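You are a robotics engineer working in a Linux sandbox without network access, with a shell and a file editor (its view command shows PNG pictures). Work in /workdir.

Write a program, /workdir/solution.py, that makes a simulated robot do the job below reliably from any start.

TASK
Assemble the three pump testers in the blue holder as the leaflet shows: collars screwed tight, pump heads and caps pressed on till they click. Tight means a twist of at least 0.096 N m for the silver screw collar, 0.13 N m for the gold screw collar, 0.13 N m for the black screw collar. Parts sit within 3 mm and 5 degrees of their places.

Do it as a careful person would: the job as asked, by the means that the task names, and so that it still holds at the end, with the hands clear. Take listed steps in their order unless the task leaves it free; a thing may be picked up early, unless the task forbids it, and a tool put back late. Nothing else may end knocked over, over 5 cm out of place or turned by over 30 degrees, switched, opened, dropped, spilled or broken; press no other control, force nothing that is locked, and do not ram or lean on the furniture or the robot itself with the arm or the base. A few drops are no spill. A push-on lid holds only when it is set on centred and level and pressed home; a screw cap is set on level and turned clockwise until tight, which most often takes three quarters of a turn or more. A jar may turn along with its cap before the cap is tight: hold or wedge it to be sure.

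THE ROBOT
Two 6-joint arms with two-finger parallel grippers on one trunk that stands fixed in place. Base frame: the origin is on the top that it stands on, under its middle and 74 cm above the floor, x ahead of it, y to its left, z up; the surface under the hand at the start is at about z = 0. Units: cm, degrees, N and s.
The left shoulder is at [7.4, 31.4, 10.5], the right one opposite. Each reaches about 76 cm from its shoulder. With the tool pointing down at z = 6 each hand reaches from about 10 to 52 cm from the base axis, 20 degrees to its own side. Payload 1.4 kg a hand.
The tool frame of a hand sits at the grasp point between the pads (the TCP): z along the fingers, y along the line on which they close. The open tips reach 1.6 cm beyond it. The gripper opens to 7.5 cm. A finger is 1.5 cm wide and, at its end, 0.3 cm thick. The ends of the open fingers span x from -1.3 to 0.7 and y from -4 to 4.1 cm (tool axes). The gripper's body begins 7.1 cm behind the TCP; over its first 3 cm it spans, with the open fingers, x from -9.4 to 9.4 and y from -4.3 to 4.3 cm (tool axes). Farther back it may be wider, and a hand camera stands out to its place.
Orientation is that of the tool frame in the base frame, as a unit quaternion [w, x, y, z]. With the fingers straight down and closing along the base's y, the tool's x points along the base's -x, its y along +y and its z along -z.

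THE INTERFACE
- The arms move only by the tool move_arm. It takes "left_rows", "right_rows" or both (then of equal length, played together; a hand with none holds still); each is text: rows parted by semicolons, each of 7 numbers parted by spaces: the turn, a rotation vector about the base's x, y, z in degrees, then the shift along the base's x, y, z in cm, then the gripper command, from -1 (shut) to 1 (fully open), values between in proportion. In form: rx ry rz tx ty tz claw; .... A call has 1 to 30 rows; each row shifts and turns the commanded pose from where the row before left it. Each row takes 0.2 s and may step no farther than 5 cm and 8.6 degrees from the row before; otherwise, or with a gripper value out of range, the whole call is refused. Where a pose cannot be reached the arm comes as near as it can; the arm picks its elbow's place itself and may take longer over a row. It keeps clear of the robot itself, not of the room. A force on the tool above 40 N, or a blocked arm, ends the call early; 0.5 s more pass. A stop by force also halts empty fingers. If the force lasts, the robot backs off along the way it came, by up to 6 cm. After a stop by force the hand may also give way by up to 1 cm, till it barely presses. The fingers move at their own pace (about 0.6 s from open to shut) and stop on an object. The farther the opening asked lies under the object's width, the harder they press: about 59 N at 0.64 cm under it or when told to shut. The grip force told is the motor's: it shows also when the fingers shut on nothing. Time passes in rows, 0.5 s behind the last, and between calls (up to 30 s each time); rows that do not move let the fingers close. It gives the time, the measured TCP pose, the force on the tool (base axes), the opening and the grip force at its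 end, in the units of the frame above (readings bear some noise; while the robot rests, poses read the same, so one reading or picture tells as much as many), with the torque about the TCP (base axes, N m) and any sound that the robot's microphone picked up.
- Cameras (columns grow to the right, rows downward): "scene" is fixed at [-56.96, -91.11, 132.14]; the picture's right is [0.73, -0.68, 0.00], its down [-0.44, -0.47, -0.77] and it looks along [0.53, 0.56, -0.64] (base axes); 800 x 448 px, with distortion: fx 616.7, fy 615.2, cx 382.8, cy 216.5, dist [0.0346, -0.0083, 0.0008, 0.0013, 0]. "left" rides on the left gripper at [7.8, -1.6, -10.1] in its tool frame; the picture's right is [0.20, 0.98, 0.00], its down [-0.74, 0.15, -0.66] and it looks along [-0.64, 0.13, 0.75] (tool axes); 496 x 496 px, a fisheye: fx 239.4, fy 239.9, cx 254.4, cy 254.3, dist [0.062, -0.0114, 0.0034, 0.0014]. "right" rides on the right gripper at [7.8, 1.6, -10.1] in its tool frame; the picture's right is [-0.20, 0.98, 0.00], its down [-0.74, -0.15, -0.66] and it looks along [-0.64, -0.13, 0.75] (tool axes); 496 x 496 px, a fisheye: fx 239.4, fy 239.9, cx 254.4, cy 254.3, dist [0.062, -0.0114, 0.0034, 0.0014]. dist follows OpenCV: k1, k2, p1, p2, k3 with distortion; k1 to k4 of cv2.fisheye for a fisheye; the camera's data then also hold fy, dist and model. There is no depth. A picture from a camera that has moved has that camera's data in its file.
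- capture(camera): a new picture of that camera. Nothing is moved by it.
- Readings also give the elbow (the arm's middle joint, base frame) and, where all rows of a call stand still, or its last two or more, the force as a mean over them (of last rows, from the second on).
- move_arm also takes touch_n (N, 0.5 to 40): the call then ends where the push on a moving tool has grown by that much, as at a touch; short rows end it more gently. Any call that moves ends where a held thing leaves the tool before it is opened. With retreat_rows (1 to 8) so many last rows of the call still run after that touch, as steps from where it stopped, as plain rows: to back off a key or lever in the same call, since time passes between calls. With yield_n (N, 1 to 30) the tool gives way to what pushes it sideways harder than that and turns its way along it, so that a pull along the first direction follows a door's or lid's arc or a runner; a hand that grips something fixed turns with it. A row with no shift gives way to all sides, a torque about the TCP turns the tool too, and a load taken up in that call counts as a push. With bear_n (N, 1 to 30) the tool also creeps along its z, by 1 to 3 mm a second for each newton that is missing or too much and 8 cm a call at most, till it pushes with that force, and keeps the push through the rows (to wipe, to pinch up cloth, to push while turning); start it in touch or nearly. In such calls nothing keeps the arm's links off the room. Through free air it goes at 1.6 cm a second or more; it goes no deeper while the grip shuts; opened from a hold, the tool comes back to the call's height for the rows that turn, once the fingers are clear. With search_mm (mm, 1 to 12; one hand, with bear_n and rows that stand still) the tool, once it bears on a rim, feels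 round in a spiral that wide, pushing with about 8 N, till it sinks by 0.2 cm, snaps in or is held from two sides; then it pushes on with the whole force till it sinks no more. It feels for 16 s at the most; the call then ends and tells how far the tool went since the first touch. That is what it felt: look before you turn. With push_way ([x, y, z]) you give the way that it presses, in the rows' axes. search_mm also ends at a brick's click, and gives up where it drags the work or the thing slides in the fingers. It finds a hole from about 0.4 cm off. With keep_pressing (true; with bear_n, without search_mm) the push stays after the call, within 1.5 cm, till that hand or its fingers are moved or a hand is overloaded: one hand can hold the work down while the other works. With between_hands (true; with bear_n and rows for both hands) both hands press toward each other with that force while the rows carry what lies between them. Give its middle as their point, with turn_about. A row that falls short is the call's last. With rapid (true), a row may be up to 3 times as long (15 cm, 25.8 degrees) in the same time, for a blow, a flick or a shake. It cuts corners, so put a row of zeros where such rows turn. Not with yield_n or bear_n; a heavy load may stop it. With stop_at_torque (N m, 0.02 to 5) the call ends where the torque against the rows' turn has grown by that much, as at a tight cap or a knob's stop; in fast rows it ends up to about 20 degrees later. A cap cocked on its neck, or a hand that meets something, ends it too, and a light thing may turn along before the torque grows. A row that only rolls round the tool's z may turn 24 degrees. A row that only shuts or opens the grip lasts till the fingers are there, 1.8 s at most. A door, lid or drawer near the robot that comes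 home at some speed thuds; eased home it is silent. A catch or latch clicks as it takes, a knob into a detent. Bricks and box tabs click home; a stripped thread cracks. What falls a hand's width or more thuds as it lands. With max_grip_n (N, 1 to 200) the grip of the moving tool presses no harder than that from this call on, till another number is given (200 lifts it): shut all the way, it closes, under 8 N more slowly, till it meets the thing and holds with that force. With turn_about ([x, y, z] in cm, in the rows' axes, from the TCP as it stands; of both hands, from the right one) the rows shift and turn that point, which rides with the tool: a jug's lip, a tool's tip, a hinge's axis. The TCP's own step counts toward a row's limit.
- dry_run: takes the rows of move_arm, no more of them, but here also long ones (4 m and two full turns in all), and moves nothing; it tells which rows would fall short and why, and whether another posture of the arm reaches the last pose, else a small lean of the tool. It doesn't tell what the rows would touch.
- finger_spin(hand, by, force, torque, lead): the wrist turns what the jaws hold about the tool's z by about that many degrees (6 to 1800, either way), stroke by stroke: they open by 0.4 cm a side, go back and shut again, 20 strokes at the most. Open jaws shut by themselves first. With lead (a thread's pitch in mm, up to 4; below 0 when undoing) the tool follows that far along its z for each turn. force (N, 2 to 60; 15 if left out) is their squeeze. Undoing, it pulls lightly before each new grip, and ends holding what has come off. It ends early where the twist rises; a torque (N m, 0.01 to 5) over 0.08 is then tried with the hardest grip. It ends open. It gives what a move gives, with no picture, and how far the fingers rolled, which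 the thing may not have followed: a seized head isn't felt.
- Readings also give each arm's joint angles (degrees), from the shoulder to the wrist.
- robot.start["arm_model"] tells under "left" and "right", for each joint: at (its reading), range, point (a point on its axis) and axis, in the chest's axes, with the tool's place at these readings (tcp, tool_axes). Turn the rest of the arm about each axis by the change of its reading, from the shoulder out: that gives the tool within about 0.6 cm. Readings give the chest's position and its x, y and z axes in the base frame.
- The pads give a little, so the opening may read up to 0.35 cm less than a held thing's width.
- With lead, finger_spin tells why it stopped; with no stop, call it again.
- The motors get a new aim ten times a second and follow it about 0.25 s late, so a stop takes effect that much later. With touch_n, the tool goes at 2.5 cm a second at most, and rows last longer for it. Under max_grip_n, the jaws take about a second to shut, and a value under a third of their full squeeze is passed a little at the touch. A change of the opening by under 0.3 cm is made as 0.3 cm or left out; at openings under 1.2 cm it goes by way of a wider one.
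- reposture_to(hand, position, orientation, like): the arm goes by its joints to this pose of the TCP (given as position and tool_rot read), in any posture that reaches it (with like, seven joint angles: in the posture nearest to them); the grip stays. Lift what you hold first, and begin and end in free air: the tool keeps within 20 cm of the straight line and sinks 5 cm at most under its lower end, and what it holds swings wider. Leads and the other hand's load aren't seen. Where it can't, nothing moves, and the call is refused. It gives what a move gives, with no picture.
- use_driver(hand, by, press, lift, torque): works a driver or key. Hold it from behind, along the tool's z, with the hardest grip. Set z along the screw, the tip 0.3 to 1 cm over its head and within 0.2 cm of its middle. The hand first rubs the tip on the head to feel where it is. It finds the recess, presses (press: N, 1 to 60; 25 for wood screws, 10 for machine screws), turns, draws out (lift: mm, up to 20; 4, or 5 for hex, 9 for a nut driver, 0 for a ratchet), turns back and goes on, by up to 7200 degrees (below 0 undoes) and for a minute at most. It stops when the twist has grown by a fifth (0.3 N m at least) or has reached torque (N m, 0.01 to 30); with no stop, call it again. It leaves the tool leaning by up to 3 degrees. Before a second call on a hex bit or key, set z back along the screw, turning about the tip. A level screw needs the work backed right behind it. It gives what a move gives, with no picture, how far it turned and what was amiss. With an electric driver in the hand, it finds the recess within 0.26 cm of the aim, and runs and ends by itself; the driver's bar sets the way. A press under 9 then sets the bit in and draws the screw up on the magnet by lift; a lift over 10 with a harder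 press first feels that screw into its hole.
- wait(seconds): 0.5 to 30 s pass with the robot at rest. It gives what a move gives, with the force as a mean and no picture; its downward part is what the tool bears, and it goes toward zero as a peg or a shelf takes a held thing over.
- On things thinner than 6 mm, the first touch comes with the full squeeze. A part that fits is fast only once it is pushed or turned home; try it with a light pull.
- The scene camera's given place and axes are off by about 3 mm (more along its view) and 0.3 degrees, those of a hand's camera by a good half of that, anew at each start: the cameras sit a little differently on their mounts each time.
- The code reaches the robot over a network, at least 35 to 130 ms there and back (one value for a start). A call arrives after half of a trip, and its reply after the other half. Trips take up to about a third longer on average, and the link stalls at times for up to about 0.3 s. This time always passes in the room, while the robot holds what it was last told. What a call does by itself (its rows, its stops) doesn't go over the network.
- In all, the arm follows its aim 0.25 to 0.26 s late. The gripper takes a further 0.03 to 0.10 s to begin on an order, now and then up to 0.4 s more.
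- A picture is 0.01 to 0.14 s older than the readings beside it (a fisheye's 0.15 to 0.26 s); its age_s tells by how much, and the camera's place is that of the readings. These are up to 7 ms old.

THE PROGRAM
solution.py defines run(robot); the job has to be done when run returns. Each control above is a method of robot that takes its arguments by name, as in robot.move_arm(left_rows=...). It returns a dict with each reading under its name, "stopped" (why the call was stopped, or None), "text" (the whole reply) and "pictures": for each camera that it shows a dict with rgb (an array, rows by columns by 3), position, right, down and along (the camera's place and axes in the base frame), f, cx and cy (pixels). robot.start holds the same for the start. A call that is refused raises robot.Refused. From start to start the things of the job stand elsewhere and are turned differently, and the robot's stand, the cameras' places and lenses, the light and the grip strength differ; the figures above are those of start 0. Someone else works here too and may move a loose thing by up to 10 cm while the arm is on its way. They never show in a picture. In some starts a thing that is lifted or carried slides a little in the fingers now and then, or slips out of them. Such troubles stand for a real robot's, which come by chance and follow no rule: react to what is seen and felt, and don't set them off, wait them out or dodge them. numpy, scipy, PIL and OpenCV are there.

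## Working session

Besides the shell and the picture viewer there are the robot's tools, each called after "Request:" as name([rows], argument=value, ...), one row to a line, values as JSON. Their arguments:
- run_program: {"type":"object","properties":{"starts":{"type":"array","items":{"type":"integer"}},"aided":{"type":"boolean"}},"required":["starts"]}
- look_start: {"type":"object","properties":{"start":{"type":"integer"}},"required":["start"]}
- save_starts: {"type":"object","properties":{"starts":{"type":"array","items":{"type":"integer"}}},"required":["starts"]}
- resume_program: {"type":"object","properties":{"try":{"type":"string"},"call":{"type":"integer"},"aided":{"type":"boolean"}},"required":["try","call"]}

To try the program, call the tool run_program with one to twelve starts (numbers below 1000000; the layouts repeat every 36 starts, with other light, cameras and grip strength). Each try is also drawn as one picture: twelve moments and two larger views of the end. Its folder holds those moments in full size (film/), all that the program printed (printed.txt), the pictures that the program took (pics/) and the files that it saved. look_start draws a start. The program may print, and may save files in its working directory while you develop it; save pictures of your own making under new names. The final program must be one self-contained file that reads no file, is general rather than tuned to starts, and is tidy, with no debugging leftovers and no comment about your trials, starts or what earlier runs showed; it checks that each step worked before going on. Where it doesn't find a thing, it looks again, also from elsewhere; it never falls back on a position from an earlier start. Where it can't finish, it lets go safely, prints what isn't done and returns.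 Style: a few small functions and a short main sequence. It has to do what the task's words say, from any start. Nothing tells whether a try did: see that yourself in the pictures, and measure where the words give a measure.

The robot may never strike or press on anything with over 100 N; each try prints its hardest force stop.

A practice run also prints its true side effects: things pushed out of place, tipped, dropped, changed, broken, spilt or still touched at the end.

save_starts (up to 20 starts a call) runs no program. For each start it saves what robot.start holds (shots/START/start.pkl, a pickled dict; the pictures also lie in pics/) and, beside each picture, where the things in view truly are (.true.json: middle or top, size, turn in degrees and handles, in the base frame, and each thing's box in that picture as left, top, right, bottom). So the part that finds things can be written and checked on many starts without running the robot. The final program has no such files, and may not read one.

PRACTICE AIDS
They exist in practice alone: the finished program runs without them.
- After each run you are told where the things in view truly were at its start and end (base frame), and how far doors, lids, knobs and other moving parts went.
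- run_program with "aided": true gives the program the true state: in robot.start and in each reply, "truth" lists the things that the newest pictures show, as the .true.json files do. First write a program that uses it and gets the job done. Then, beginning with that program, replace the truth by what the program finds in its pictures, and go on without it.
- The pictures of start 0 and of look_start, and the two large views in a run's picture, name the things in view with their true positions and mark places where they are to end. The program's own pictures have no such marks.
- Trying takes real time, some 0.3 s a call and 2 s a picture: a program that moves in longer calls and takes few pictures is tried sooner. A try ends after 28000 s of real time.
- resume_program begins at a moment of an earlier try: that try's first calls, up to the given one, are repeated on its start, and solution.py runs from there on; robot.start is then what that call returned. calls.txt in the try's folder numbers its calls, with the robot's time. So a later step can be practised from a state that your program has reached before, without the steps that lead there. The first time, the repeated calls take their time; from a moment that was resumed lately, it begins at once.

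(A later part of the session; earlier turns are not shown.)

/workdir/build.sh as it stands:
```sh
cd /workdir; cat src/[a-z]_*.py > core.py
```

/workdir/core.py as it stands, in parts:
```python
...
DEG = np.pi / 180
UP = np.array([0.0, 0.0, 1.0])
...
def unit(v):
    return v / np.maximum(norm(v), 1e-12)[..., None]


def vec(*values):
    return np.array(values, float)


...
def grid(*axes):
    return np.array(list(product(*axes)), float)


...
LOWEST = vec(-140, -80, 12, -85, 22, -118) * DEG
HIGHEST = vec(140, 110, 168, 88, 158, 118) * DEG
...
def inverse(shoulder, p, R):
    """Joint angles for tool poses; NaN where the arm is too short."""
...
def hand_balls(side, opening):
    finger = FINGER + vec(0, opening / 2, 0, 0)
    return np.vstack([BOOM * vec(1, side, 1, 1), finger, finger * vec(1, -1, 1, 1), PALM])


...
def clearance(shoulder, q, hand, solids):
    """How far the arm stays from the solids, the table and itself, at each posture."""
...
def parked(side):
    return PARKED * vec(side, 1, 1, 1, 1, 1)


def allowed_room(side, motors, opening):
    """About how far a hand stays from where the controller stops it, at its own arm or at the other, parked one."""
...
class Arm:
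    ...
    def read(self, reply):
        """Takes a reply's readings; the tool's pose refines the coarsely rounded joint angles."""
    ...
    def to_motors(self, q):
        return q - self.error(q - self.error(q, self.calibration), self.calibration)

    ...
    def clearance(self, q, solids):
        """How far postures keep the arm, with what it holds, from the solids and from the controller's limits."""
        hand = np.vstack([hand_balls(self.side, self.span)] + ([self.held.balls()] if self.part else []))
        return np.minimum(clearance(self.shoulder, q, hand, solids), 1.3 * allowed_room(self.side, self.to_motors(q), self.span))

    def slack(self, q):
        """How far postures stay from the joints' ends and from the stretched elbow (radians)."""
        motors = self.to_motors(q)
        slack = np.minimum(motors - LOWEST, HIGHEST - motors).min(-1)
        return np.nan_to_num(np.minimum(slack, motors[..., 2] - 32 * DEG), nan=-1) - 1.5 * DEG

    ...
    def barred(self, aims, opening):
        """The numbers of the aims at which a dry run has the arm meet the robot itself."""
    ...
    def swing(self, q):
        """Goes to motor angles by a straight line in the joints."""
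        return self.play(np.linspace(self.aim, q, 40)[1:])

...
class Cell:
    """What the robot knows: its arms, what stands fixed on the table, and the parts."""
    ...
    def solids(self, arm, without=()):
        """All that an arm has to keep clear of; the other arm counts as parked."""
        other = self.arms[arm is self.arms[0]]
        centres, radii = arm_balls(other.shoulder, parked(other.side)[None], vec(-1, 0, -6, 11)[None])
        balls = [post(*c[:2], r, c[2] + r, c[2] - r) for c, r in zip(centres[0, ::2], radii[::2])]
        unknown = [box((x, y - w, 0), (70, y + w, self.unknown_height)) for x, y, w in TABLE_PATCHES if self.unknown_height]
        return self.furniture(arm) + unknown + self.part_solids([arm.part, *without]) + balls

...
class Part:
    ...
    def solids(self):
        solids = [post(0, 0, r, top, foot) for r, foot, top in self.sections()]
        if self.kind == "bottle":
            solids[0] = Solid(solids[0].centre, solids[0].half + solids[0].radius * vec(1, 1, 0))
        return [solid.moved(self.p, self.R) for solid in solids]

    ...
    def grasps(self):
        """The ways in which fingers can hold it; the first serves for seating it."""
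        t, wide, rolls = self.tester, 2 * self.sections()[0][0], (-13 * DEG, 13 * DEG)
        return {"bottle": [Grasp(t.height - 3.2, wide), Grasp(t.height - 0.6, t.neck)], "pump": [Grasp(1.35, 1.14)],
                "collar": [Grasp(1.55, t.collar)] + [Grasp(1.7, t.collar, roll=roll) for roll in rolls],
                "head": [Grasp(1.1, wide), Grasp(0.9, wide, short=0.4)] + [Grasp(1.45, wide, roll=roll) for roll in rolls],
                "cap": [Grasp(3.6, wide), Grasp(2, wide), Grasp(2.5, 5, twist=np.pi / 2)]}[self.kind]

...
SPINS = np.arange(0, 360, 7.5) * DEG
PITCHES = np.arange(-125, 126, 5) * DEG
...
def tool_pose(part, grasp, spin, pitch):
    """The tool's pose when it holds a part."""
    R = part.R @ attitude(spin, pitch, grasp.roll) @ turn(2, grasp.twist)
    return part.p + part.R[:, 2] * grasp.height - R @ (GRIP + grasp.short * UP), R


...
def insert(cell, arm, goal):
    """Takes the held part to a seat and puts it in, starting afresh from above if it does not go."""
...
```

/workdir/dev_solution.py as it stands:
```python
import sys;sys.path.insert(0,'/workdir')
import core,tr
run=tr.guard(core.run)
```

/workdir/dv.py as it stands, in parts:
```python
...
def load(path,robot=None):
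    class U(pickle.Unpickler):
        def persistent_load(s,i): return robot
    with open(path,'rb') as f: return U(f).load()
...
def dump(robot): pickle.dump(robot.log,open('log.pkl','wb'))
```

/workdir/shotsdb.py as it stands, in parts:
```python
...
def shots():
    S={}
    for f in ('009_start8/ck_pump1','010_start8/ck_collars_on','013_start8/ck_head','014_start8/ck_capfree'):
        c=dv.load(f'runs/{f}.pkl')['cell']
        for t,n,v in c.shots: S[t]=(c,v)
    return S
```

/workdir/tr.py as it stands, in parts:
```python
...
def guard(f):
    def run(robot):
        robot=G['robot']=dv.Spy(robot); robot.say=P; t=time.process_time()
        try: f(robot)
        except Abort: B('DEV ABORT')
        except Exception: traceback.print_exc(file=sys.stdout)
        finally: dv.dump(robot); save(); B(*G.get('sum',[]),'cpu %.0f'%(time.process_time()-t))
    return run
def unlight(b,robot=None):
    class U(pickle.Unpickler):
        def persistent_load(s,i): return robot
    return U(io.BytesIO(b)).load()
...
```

```bash
cd /workdir && cat > solution.py <<'E'
import sys;sys.path.insert(0,'/workdir')
import core,tr,pickle,re
from core import *
def job(robot):
    S=pickle.load(open('/workdir/runs/038_start98/shots.pkl','rb')); old=tr.unlight(S[-1]['cell'],robot)
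    cell=Cell(robot); cell.holder,cell.leaflet,cell.parts=old.holder,old.leaflet,old.parts
    for a,b in zip(cell.arms,old.arms): a.calibration=b.calibration
    for arm in cell.arms: arm.swing(arm.aim - vec(0, 28, 0, 0, 0, 0) * DEG)
    for arm in cell.arms: arm.swing(parked(arm.side))
    p=[p for p in cell.parts if str(p)=='serum head'][0]; p.p=vec(10.7,23.87,0)
    for o in cell.parts:
        if o is not p: o.p=None
    cell.unknown_height=0
    spin,pitch=grid(SPINS,PITCHES).T; out=[]
    for park in (55,110,0):
      cell.arms[0].swing(vec(park,-42 if park==55 else -20,120 if park==55 else 80,55,90,0)*DEG)
      for arm in cell.arms[(park!=55):]:
        C=[]
        for gi,g in enumerate(p.grasps()):
            P,R=tool_pose(p,g,spin,pitch); q=inverse(arm.shoulder,P,R); ok=np.flatnonzero((arm.slack(q)>0)&(R[:,2,2]<0.05)&(abs(R[:,2,1])<0.3))
            q=q[ok]; cl=clearance(arm.shoulder,q,hand_balls(arm.side,2.7),cell.solids(arm,[p])); al=allowed_room(arm.side,arm.to_motors(q),2.7)
            C+=[(a,c,gi,k) for a,c,k in zip(al,cl,ok) if c>-0.3]
        C.sort(reverse=True)
        for al,cl,gi,k in C[:(40 if park==55 else 15)]:
            P,R=tool_pose(p,p.grasps()[gi],spin[k],pitch[k]); res=[]
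            for opening in (2.7,2.1):
                away=unit((p.p-vec(6,30,0))*vec(1,1,0))
                sh=np.array([z*UP+d*away for z,d in ((0,5),(0,2),(0,1.5),(0,1),(0,.75),(0,.5),(0,.25),(0,0),(0,-.25),(0,-.5),(4,2),(4,1.5),(4,1),(4,.75),(4,.5),(4,.25),(4,0),(4,-.25),(4,-.5))])
                q=arm.to_motors(inverse(arm.shoulder,P+sh,R)); q=np.clip(np.where(np.isnan(q),q[7],q),LOWEST,HIGHEST)
                outside = np.clip(q[0] * vec(0.8, 1, 1, 1, 1, 1) - vec(0, 0.15, 0.3, 0, 0, 0), LOWEST, HIGHEST)
                aims=np.vstack([np.linspace(arm.aim, outside, 7)[1:], (outside + q[0]) / 2, q])
                b=arm.barred(aims,opening); out.append((park,arm.name,aims,opening,b))
                res.append(''.join('#' if i in b else '.' for i in range(len(aims)))); res[-1]=res[-1][:7]+'|'+res[-1][7:17]+'|'+res[-1][17:]
            print(park,arm.name,gi,round(spin[k]/DEG),round(pitch[k]/DEG),'al %.2f cl %.2f'%(al,cl),*res)
    pickle.dump(out,open('dry.pkl','wb'))
run=tr.guard(job)
E
```

```text
(no output)
```

Request:
run_program(starts=[98], aided=true)

```text
start 98: the program ran to its end; ended at 9 s after 7 calls; force stops 0; side effects: none; picture: runs/039_start98/film.png
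truly, at the start (base frame, cm): serum tester bottle middle [23.3, -3.5, 4.1], turned -11.0 degrees; short dip tube pump middle [38.0, 43.0, 8.5], turned -90.0 degrees; foundation tester bottle middle [12.6, -8.6, 4.6], turned 76.0 degrees; medium dip tube pump middle [38.0, 55.0, 8.0], turned -90.0 degrees; cleanser tester bottle middle [36.5, -4.7, 5.3], turned -144.0 degrees; long dip tube pump middle [38.0, 49.0, 7.3], turned -90.0 degrees; silver screw collar middle [34.7, -15.7, 0.9], turned -122.0 degrees; silver pump head middle [11.4, 23.7, 0.8], turned 169.0 degrees; silver rimmed cap middle [19.5, 30.7, 1.4], turned -161.0 degrees; gold screw collar middle [15.7, 11.4, 0.9], turned 78.0 degrees; gold pump head middle [15.3, 46.4, 0.8], turned 96.0 degrees; gold rimmed cap middle [20.3, 20.6, 1.6], turned 40.0 degrees; black screw collar middle [17.7, -18.1, 0.9], turned -41.0 degrees; black pump head middle [23.0, 40.8, 0.8], turned -46.0 degrees; black rimmed cap middle [27.8, -20.2, 1.8], turned 173.0 degrees; tester leaflet middle [51.7, -2.8, 13.3], turned -90.0 degrees
truly, at the end (base frame, cm): serum tester bottle middle [23.3, -3.5, 4.1], turned -11.0 degrees; short dip tube pump middle [38.0, 43.0, 8.5], turned -90.0 degrees; foundation tester bottle middle [12.6, -8.6, 4.6], turned 76.0 degrees; medium dip tube pump middle [38.0, 55.0, 8.0], turned -90.0 degrees; cleanser tester bottle middle [36.5, -4.7, 5.3], turned -144.0 degrees; long dip tube pump middle [38.0, 49.0, 7.3], turned -90.0 degrees; silver screw collar middle [34.7, -15.7, 0.9], turned -122.0 degrees; silver pump head middle [11.4, 23.7, 0.8], turned 169.0 degrees; silver rimmed cap middle [19.5, 30.7, 1.4], turned -161.0 degrees; gold screw collar middle [15.7, 11.4, 0.9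], turned 78.0 degrees; gold pump head middle [15.3, 46.4, 0.8], turned 96.0 degrees; gold rimmed cap middle [20.3, 20.6, 1.6], turned 40.0 degrees; black pump head middle [23.0, 40.8, 0.8], turned -46.0 degrees; black rimmed cap middle [27.8, -20.2, 1.8], turned 173.0 degrees; carton leaflet middle [50.9, 41.0, 13.3], turned 90.0 degrees
[7 9] 55 left 1 15 -25 al 0.17 cl 0.36 .......|......####|######### .......|......####|#########
Traceback (most recent call last):
  File "/workdir/tr.py", line 125, in run
    try: f(robot)
         ~^^^^^^^
  File "solution.py", line 34, in job
    print(park,arm.name,gi,round(spin[k]/DEG),round(pitch[k]/DEG),'al %.2f cl %.2f'%(al,cl),*res)
    ~~~~~^^^^^^^^^^^^^^^^^^^^^^^^^^^^^^^^^^^^^^^^^^^^^^^^^^^^^^^^^^^^^^^^^^^^^^^^^^^^^^^^^^^^^^^^
  File "/workdir/tr.py", line 118, in cprint
    B(*a); G['troubles']=G.get('troubles',0)+a[0].startswith('Trying')
                                             ^^^^^^^^^^^^^^^
AttributeError: 'int' object has no attribute 'startswith'
[7 9] cpu 0
```

```bash
cd /workdir && python3 - <<'E'
s=open('solution.py').read()
s=s.replace("print(park,","tr.P(park,")
open('solution.py','w').write(s)
E
```

```text
(no output)
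```

Request:
run_program(starts=[98], aided=true)

```text
start 98: the program ran to its end; ended at 29 s after 227 calls; force stops 0; side effects: none; picture: runs/040_start98/film.png
truly, at the start (base frame, cm): serum tester bottle middle [23.3, -3.5, 4.1], turned -11.0 degrees; short dip tube pump middle [38.0, 43.0, 8.5], turned -90.0 degrees; foundation tester bottle middle [12.6, -8.6, 4.6], turned 76.0 degrees; medium dip tube pump middle [38.0, 55.0, 8.0], turned -90.0 degrees; cleanser tester bottle middle [36.5, -4.7, 5.3], turned -144.0 degrees; long dip tube pump middle [38.0, 49.0, 7.3], turned -90.0 degrees; silver screw collar middle [34.7, -15.7, 0.9], turned -122.0 degrees; silver pump head middle [11.4, 23.7, 0.8], turned 169.0 degrees; silver rimmed cap middle [19.5, 30.7, 1.4], turned -161.0 degrees; gold screw collar middle [15.7, 11.4, 0.9], turned 78.0 degrees; gold pump head middle [15.3, 46.4, 0.8], turned 96.0 degrees; gold rimmed cap middle [20.3, 20.6, 1.6], turned 40.0 degrees; black screw collar middle [17.7, -18.1, 0.9], turned -41.0 degrees; black pump head middle [23.0, 40.8, 0.8], turned -46.0 degrees; black rimmed cap middle [27.8, -20.2, 1.8], turned 173.0 degrees; tester leaflet middle [51.7, -2.8, 13.3], turned -90.0 degrees
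truly, at the end (base frame, cm): serum tester bottle middle [23.3, -3.5, 4.1], turned -11.0 degrees; short dip tube pump middle [38.0, 43.0, 8.5], turned -90.0 degrees; foundation tester bottle middle [12.6, -8.6, 4.6], turned 76.0 degrees; medium dip tube pump middle [38.0, 55.0, 8.0], turned -90.0 degrees; cleanser tester bottle middle [36.5, -4.7, 5.3], turned -144.0 degrees; long dip tube pump middle [38.0, 49.0, 7.3], turned -90.0 degrees; silver screw collar middle [34.7, -15.7, 0.9], turned -122.0 degrees; silver pump head middle [11.4, 23.7, 0.8], turned 169.0 degrees; silver rimmed cap middle [19.5, 30.7, 1.4], turned -161.0 degrees; gold screw collar middle [15.7, 11.4, 0.9], turned 78.0 degrees; gold pump head middle [15.3, 46.4, 0.8], turned 96.0 degrees; gold rimmed cap middle [20.3, 20.6, 1.6], turned 40.0 degrees; black pump head middle [23.0, 40.8, 0.8], turned -46.0 degrees; black rimmed cap middle [27.8, -20.2, 1.8], turned 173.0 degrees; carton leaflet middle [50.9, 41.0, 13.3], turned 90.0 degrees
[227 28] cpu 1
```

```bash
cd /workdir && grep " al " runs/040_start98/trace.txt | cut -d' ' -f3- | awk '{k=$1" "$2; c[k]++; if (c[k]<=16) print}'
```

```text
55 left 1 15 -25 al 0.17 cl 0.36 .......|......####|######### .......|......####|#########
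55 left 1 22 -30 al 0.16 cl 0.32 .......|......####|######### .......|......####|#########
55 left 1 7 -25 al 0.16 cl 0.47 .......|..........|..####### .......|..........|..#######
55 left 1 15 -30 al 0.16 cl 0.39 .......|..........|######### .......|..........|#########
55 left 2 15 -25 al 0.15 cl -0.13 .......|.........#|######### .......|.........#|#########
55 left 1 7 -30 al 0.15 cl 0.50 .......|..........|....##### .......|..........|....#####
55 left 1 0 -25 al 0.15 cl 0.62 .......|..........|......### .......|..........|......###
55 left 1 7 -20 al 0.15 cl 0.44 .......|.......###|######### .......|.......###|#########
55 left 1 0 -20 al 0.14 cl 0.59 .......|..........|....##### .......|..........|....#####
55 left 1 0 -30 al 0.14 cl 0.65 .......|..........|........# .......|..........|........#
55 left 1 22 -35 al 0.13 cl 0.35 .......|..........|######### .......|..........|#########
55 left 1 15 -35 al 0.13 cl 0.42 .......|..........|...###### .......|..........|...######
55 left 1 30 -35 al 0.13 cl 0.14 .......|......####|######### .......|......####|#########
55 left 1 7 -35 al 0.12 cl 0.54 .......|..........|.......## .......|..........|.......##
55 left 1 0 -35 al 0.11 cl 0.68 .......|..........|......... .......|..........|.........
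55 left 1 352 -20 al 0.11 cl 0.44 .......|..........|.......## .......|..........|.......##
55 right 1 338 -40 al 0.69 cl 0.38 .......|..........|......... .......|..........|.........
55 right 1 330 -40 al 0.61 cl 0.30 .......|..........|.......## .......|..........|.......##
55 right 1 322 -40 al 0.54 cl 0.13 .......|..........|######### .......|..........|#########
55 right 3 345 -40 al 0.53 cl 0.28 .......|..........|......... .......|..........|.........
55 right 3 345 -35 al 0.49 cl -0.26 .......|..........|......... .......|..........|.........
55 right 1 322 -35 al 0.48 cl -0.25 .......|..........|######### .......|..........|#########
55 right 0 338 -40 al 0.45 cl 0.24 .......|..........|........# .......|..........|........#
55 right 3 338 -40 al 0.44 cl 0.26 .......|..........|.......## .......|..........|.......##
55 right 2 322 -40 al 0.39 cl 0.40 .......|.....#####|......... .......|.....#####|.........
55 right 0 330 -40 al 0.39 cl 0.06 .......|..........|.....#### .......|..........|.....####
55 right 3 330 -40 al 0.37 cl 0.15 .......|..........|.....#### .......|..........|.....####
55 right 2 322 -35 al 0.34 cl 0.48 .......|.....#####|......... .......|.....#####|.........
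55 right 0 322 -40 al 0.34 cl -0.10 .......|..........|######### .......|..........|#########
55 right 3 322 -40 al 0.32 cl 0.01 .......|..........|######### .......|..........|#########
55 right 2 322 -30 al 0.30 cl -0.15 .......|.....#####|.....#### .......|.....#####|.....####
55 right 3 142 50 al 0.28 cl 0.40 .......|....######|.......## .......|....######|.......##
110 right 1 338 -40 al 0.69 cl 0.38 .......|..........|......... .......|..........|.........
110 right 1 330 -40 al 0.61 cl 0.30 .......|..........|.......## .......|..........|.......##
110 right 1 322 -40 al 0.54 cl 0.13 .......|..........|######### .......|..........|#########
110 right 3 345 -40 al 0.53 cl 0.28 .......|..........|......... .......|..........|.........
110 right 3 345 -35 al 0.49 cl -0.26 .......|..........|......... .......|..........|.........
110 right 1 322 -35 al 0.48 cl -0.25 .......|..........|######### .......|..........|#########
110 right 0 338 -40 al 0.45 cl 0.24 .......|..........|........# .......|..........|........#
110 right 3 338 -40 al 0.44 cl 0.26 .......|..........|.......## .......|..........|.......##
110 right 2 322 -40 al 0.39 cl 0.40 .......|.....#####|......... .......|.....#####|.........
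110 right 0 330 -40 al 0.39 cl 0.06 .......|..........|.....#### .......|..........|.....####
110 right 3 330 -40 al 0.37 cl 0.15 .......|..........|.....#### .......|..........|.....####
110 right 2 322 -35 al 0.34 cl 0.48 .......|.....#####|......... .......|.....#####|.........
110 right 0 322 -40 al 0.34 cl -0.10 .......|..........|######### .......|..........|#########
110 right 3 322 -40 al 0.32 cl 0.01 .......|..........|######### .......|..........|#########
110 right 2 322 -30 al 0.30 cl -0.15 .......|.....#####|.....#### .......|.....#####|.....####
0 right 1 338 -40 al 0.69 cl 0.38 .......|..........|......... .......|..........|.........
0 right 1 330 -40 al 0.61 cl 0.30 .......|..........|.......## .......|..........|.......##
0 right 1 322 -40 al 0.54 cl 0.13 .......|..........|######### .......|..........|#########
0 right 3 345 -40 al 0.53 cl 0.28 .......|..........|......... .......|..........|.........
0 right 3 345 -35 al 0.49 cl -0.26 .......|..........|......... .......|..........|.........
0 right 1 322 -35 al 0.48 cl -0.25 .......|..........|######### .......|..........|#########
0 right 0 338 -40 al 0.45 cl 0.24 .......|..........|........# .......|..........|........#
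0 right 3 338 -40 al 0.44 cl 0.26 .......|..........|.......## .......|..........|.......##
0 right 2 322 -40 al 0.39 cl 0.40 .......|.....#####|......... .......|.....#####|.........
0 right 0 330 -40 al 0.39 cl 0.06 .......|..........|.....#### .......|..........|.....####
0 right 3 330 -40 al 0.37 cl 0.15 .......|..........|.....#### .......|..........|.....####
0 right 2 322 -35 al 0.34 cl 0.48 .......|.....#####|......... .......|.....#####|.........
0 right 0 322 -40 al 0.34 cl -0.10 .......|..........|######### .......|..........|#########
0 right 3 322 -40 al 0.32 cl 0.01 .......|..........|######### .......|..........|#########
0 right 2 322 -30 al 0.30 cl -0.15 .......|.....#####|.....#### .......|.....#####|.....####
```

```bash
cd /workdir && cp dev_solution.py solution.py && sh build.sh && cp -r src src_old12
```

```text
(no output)
```

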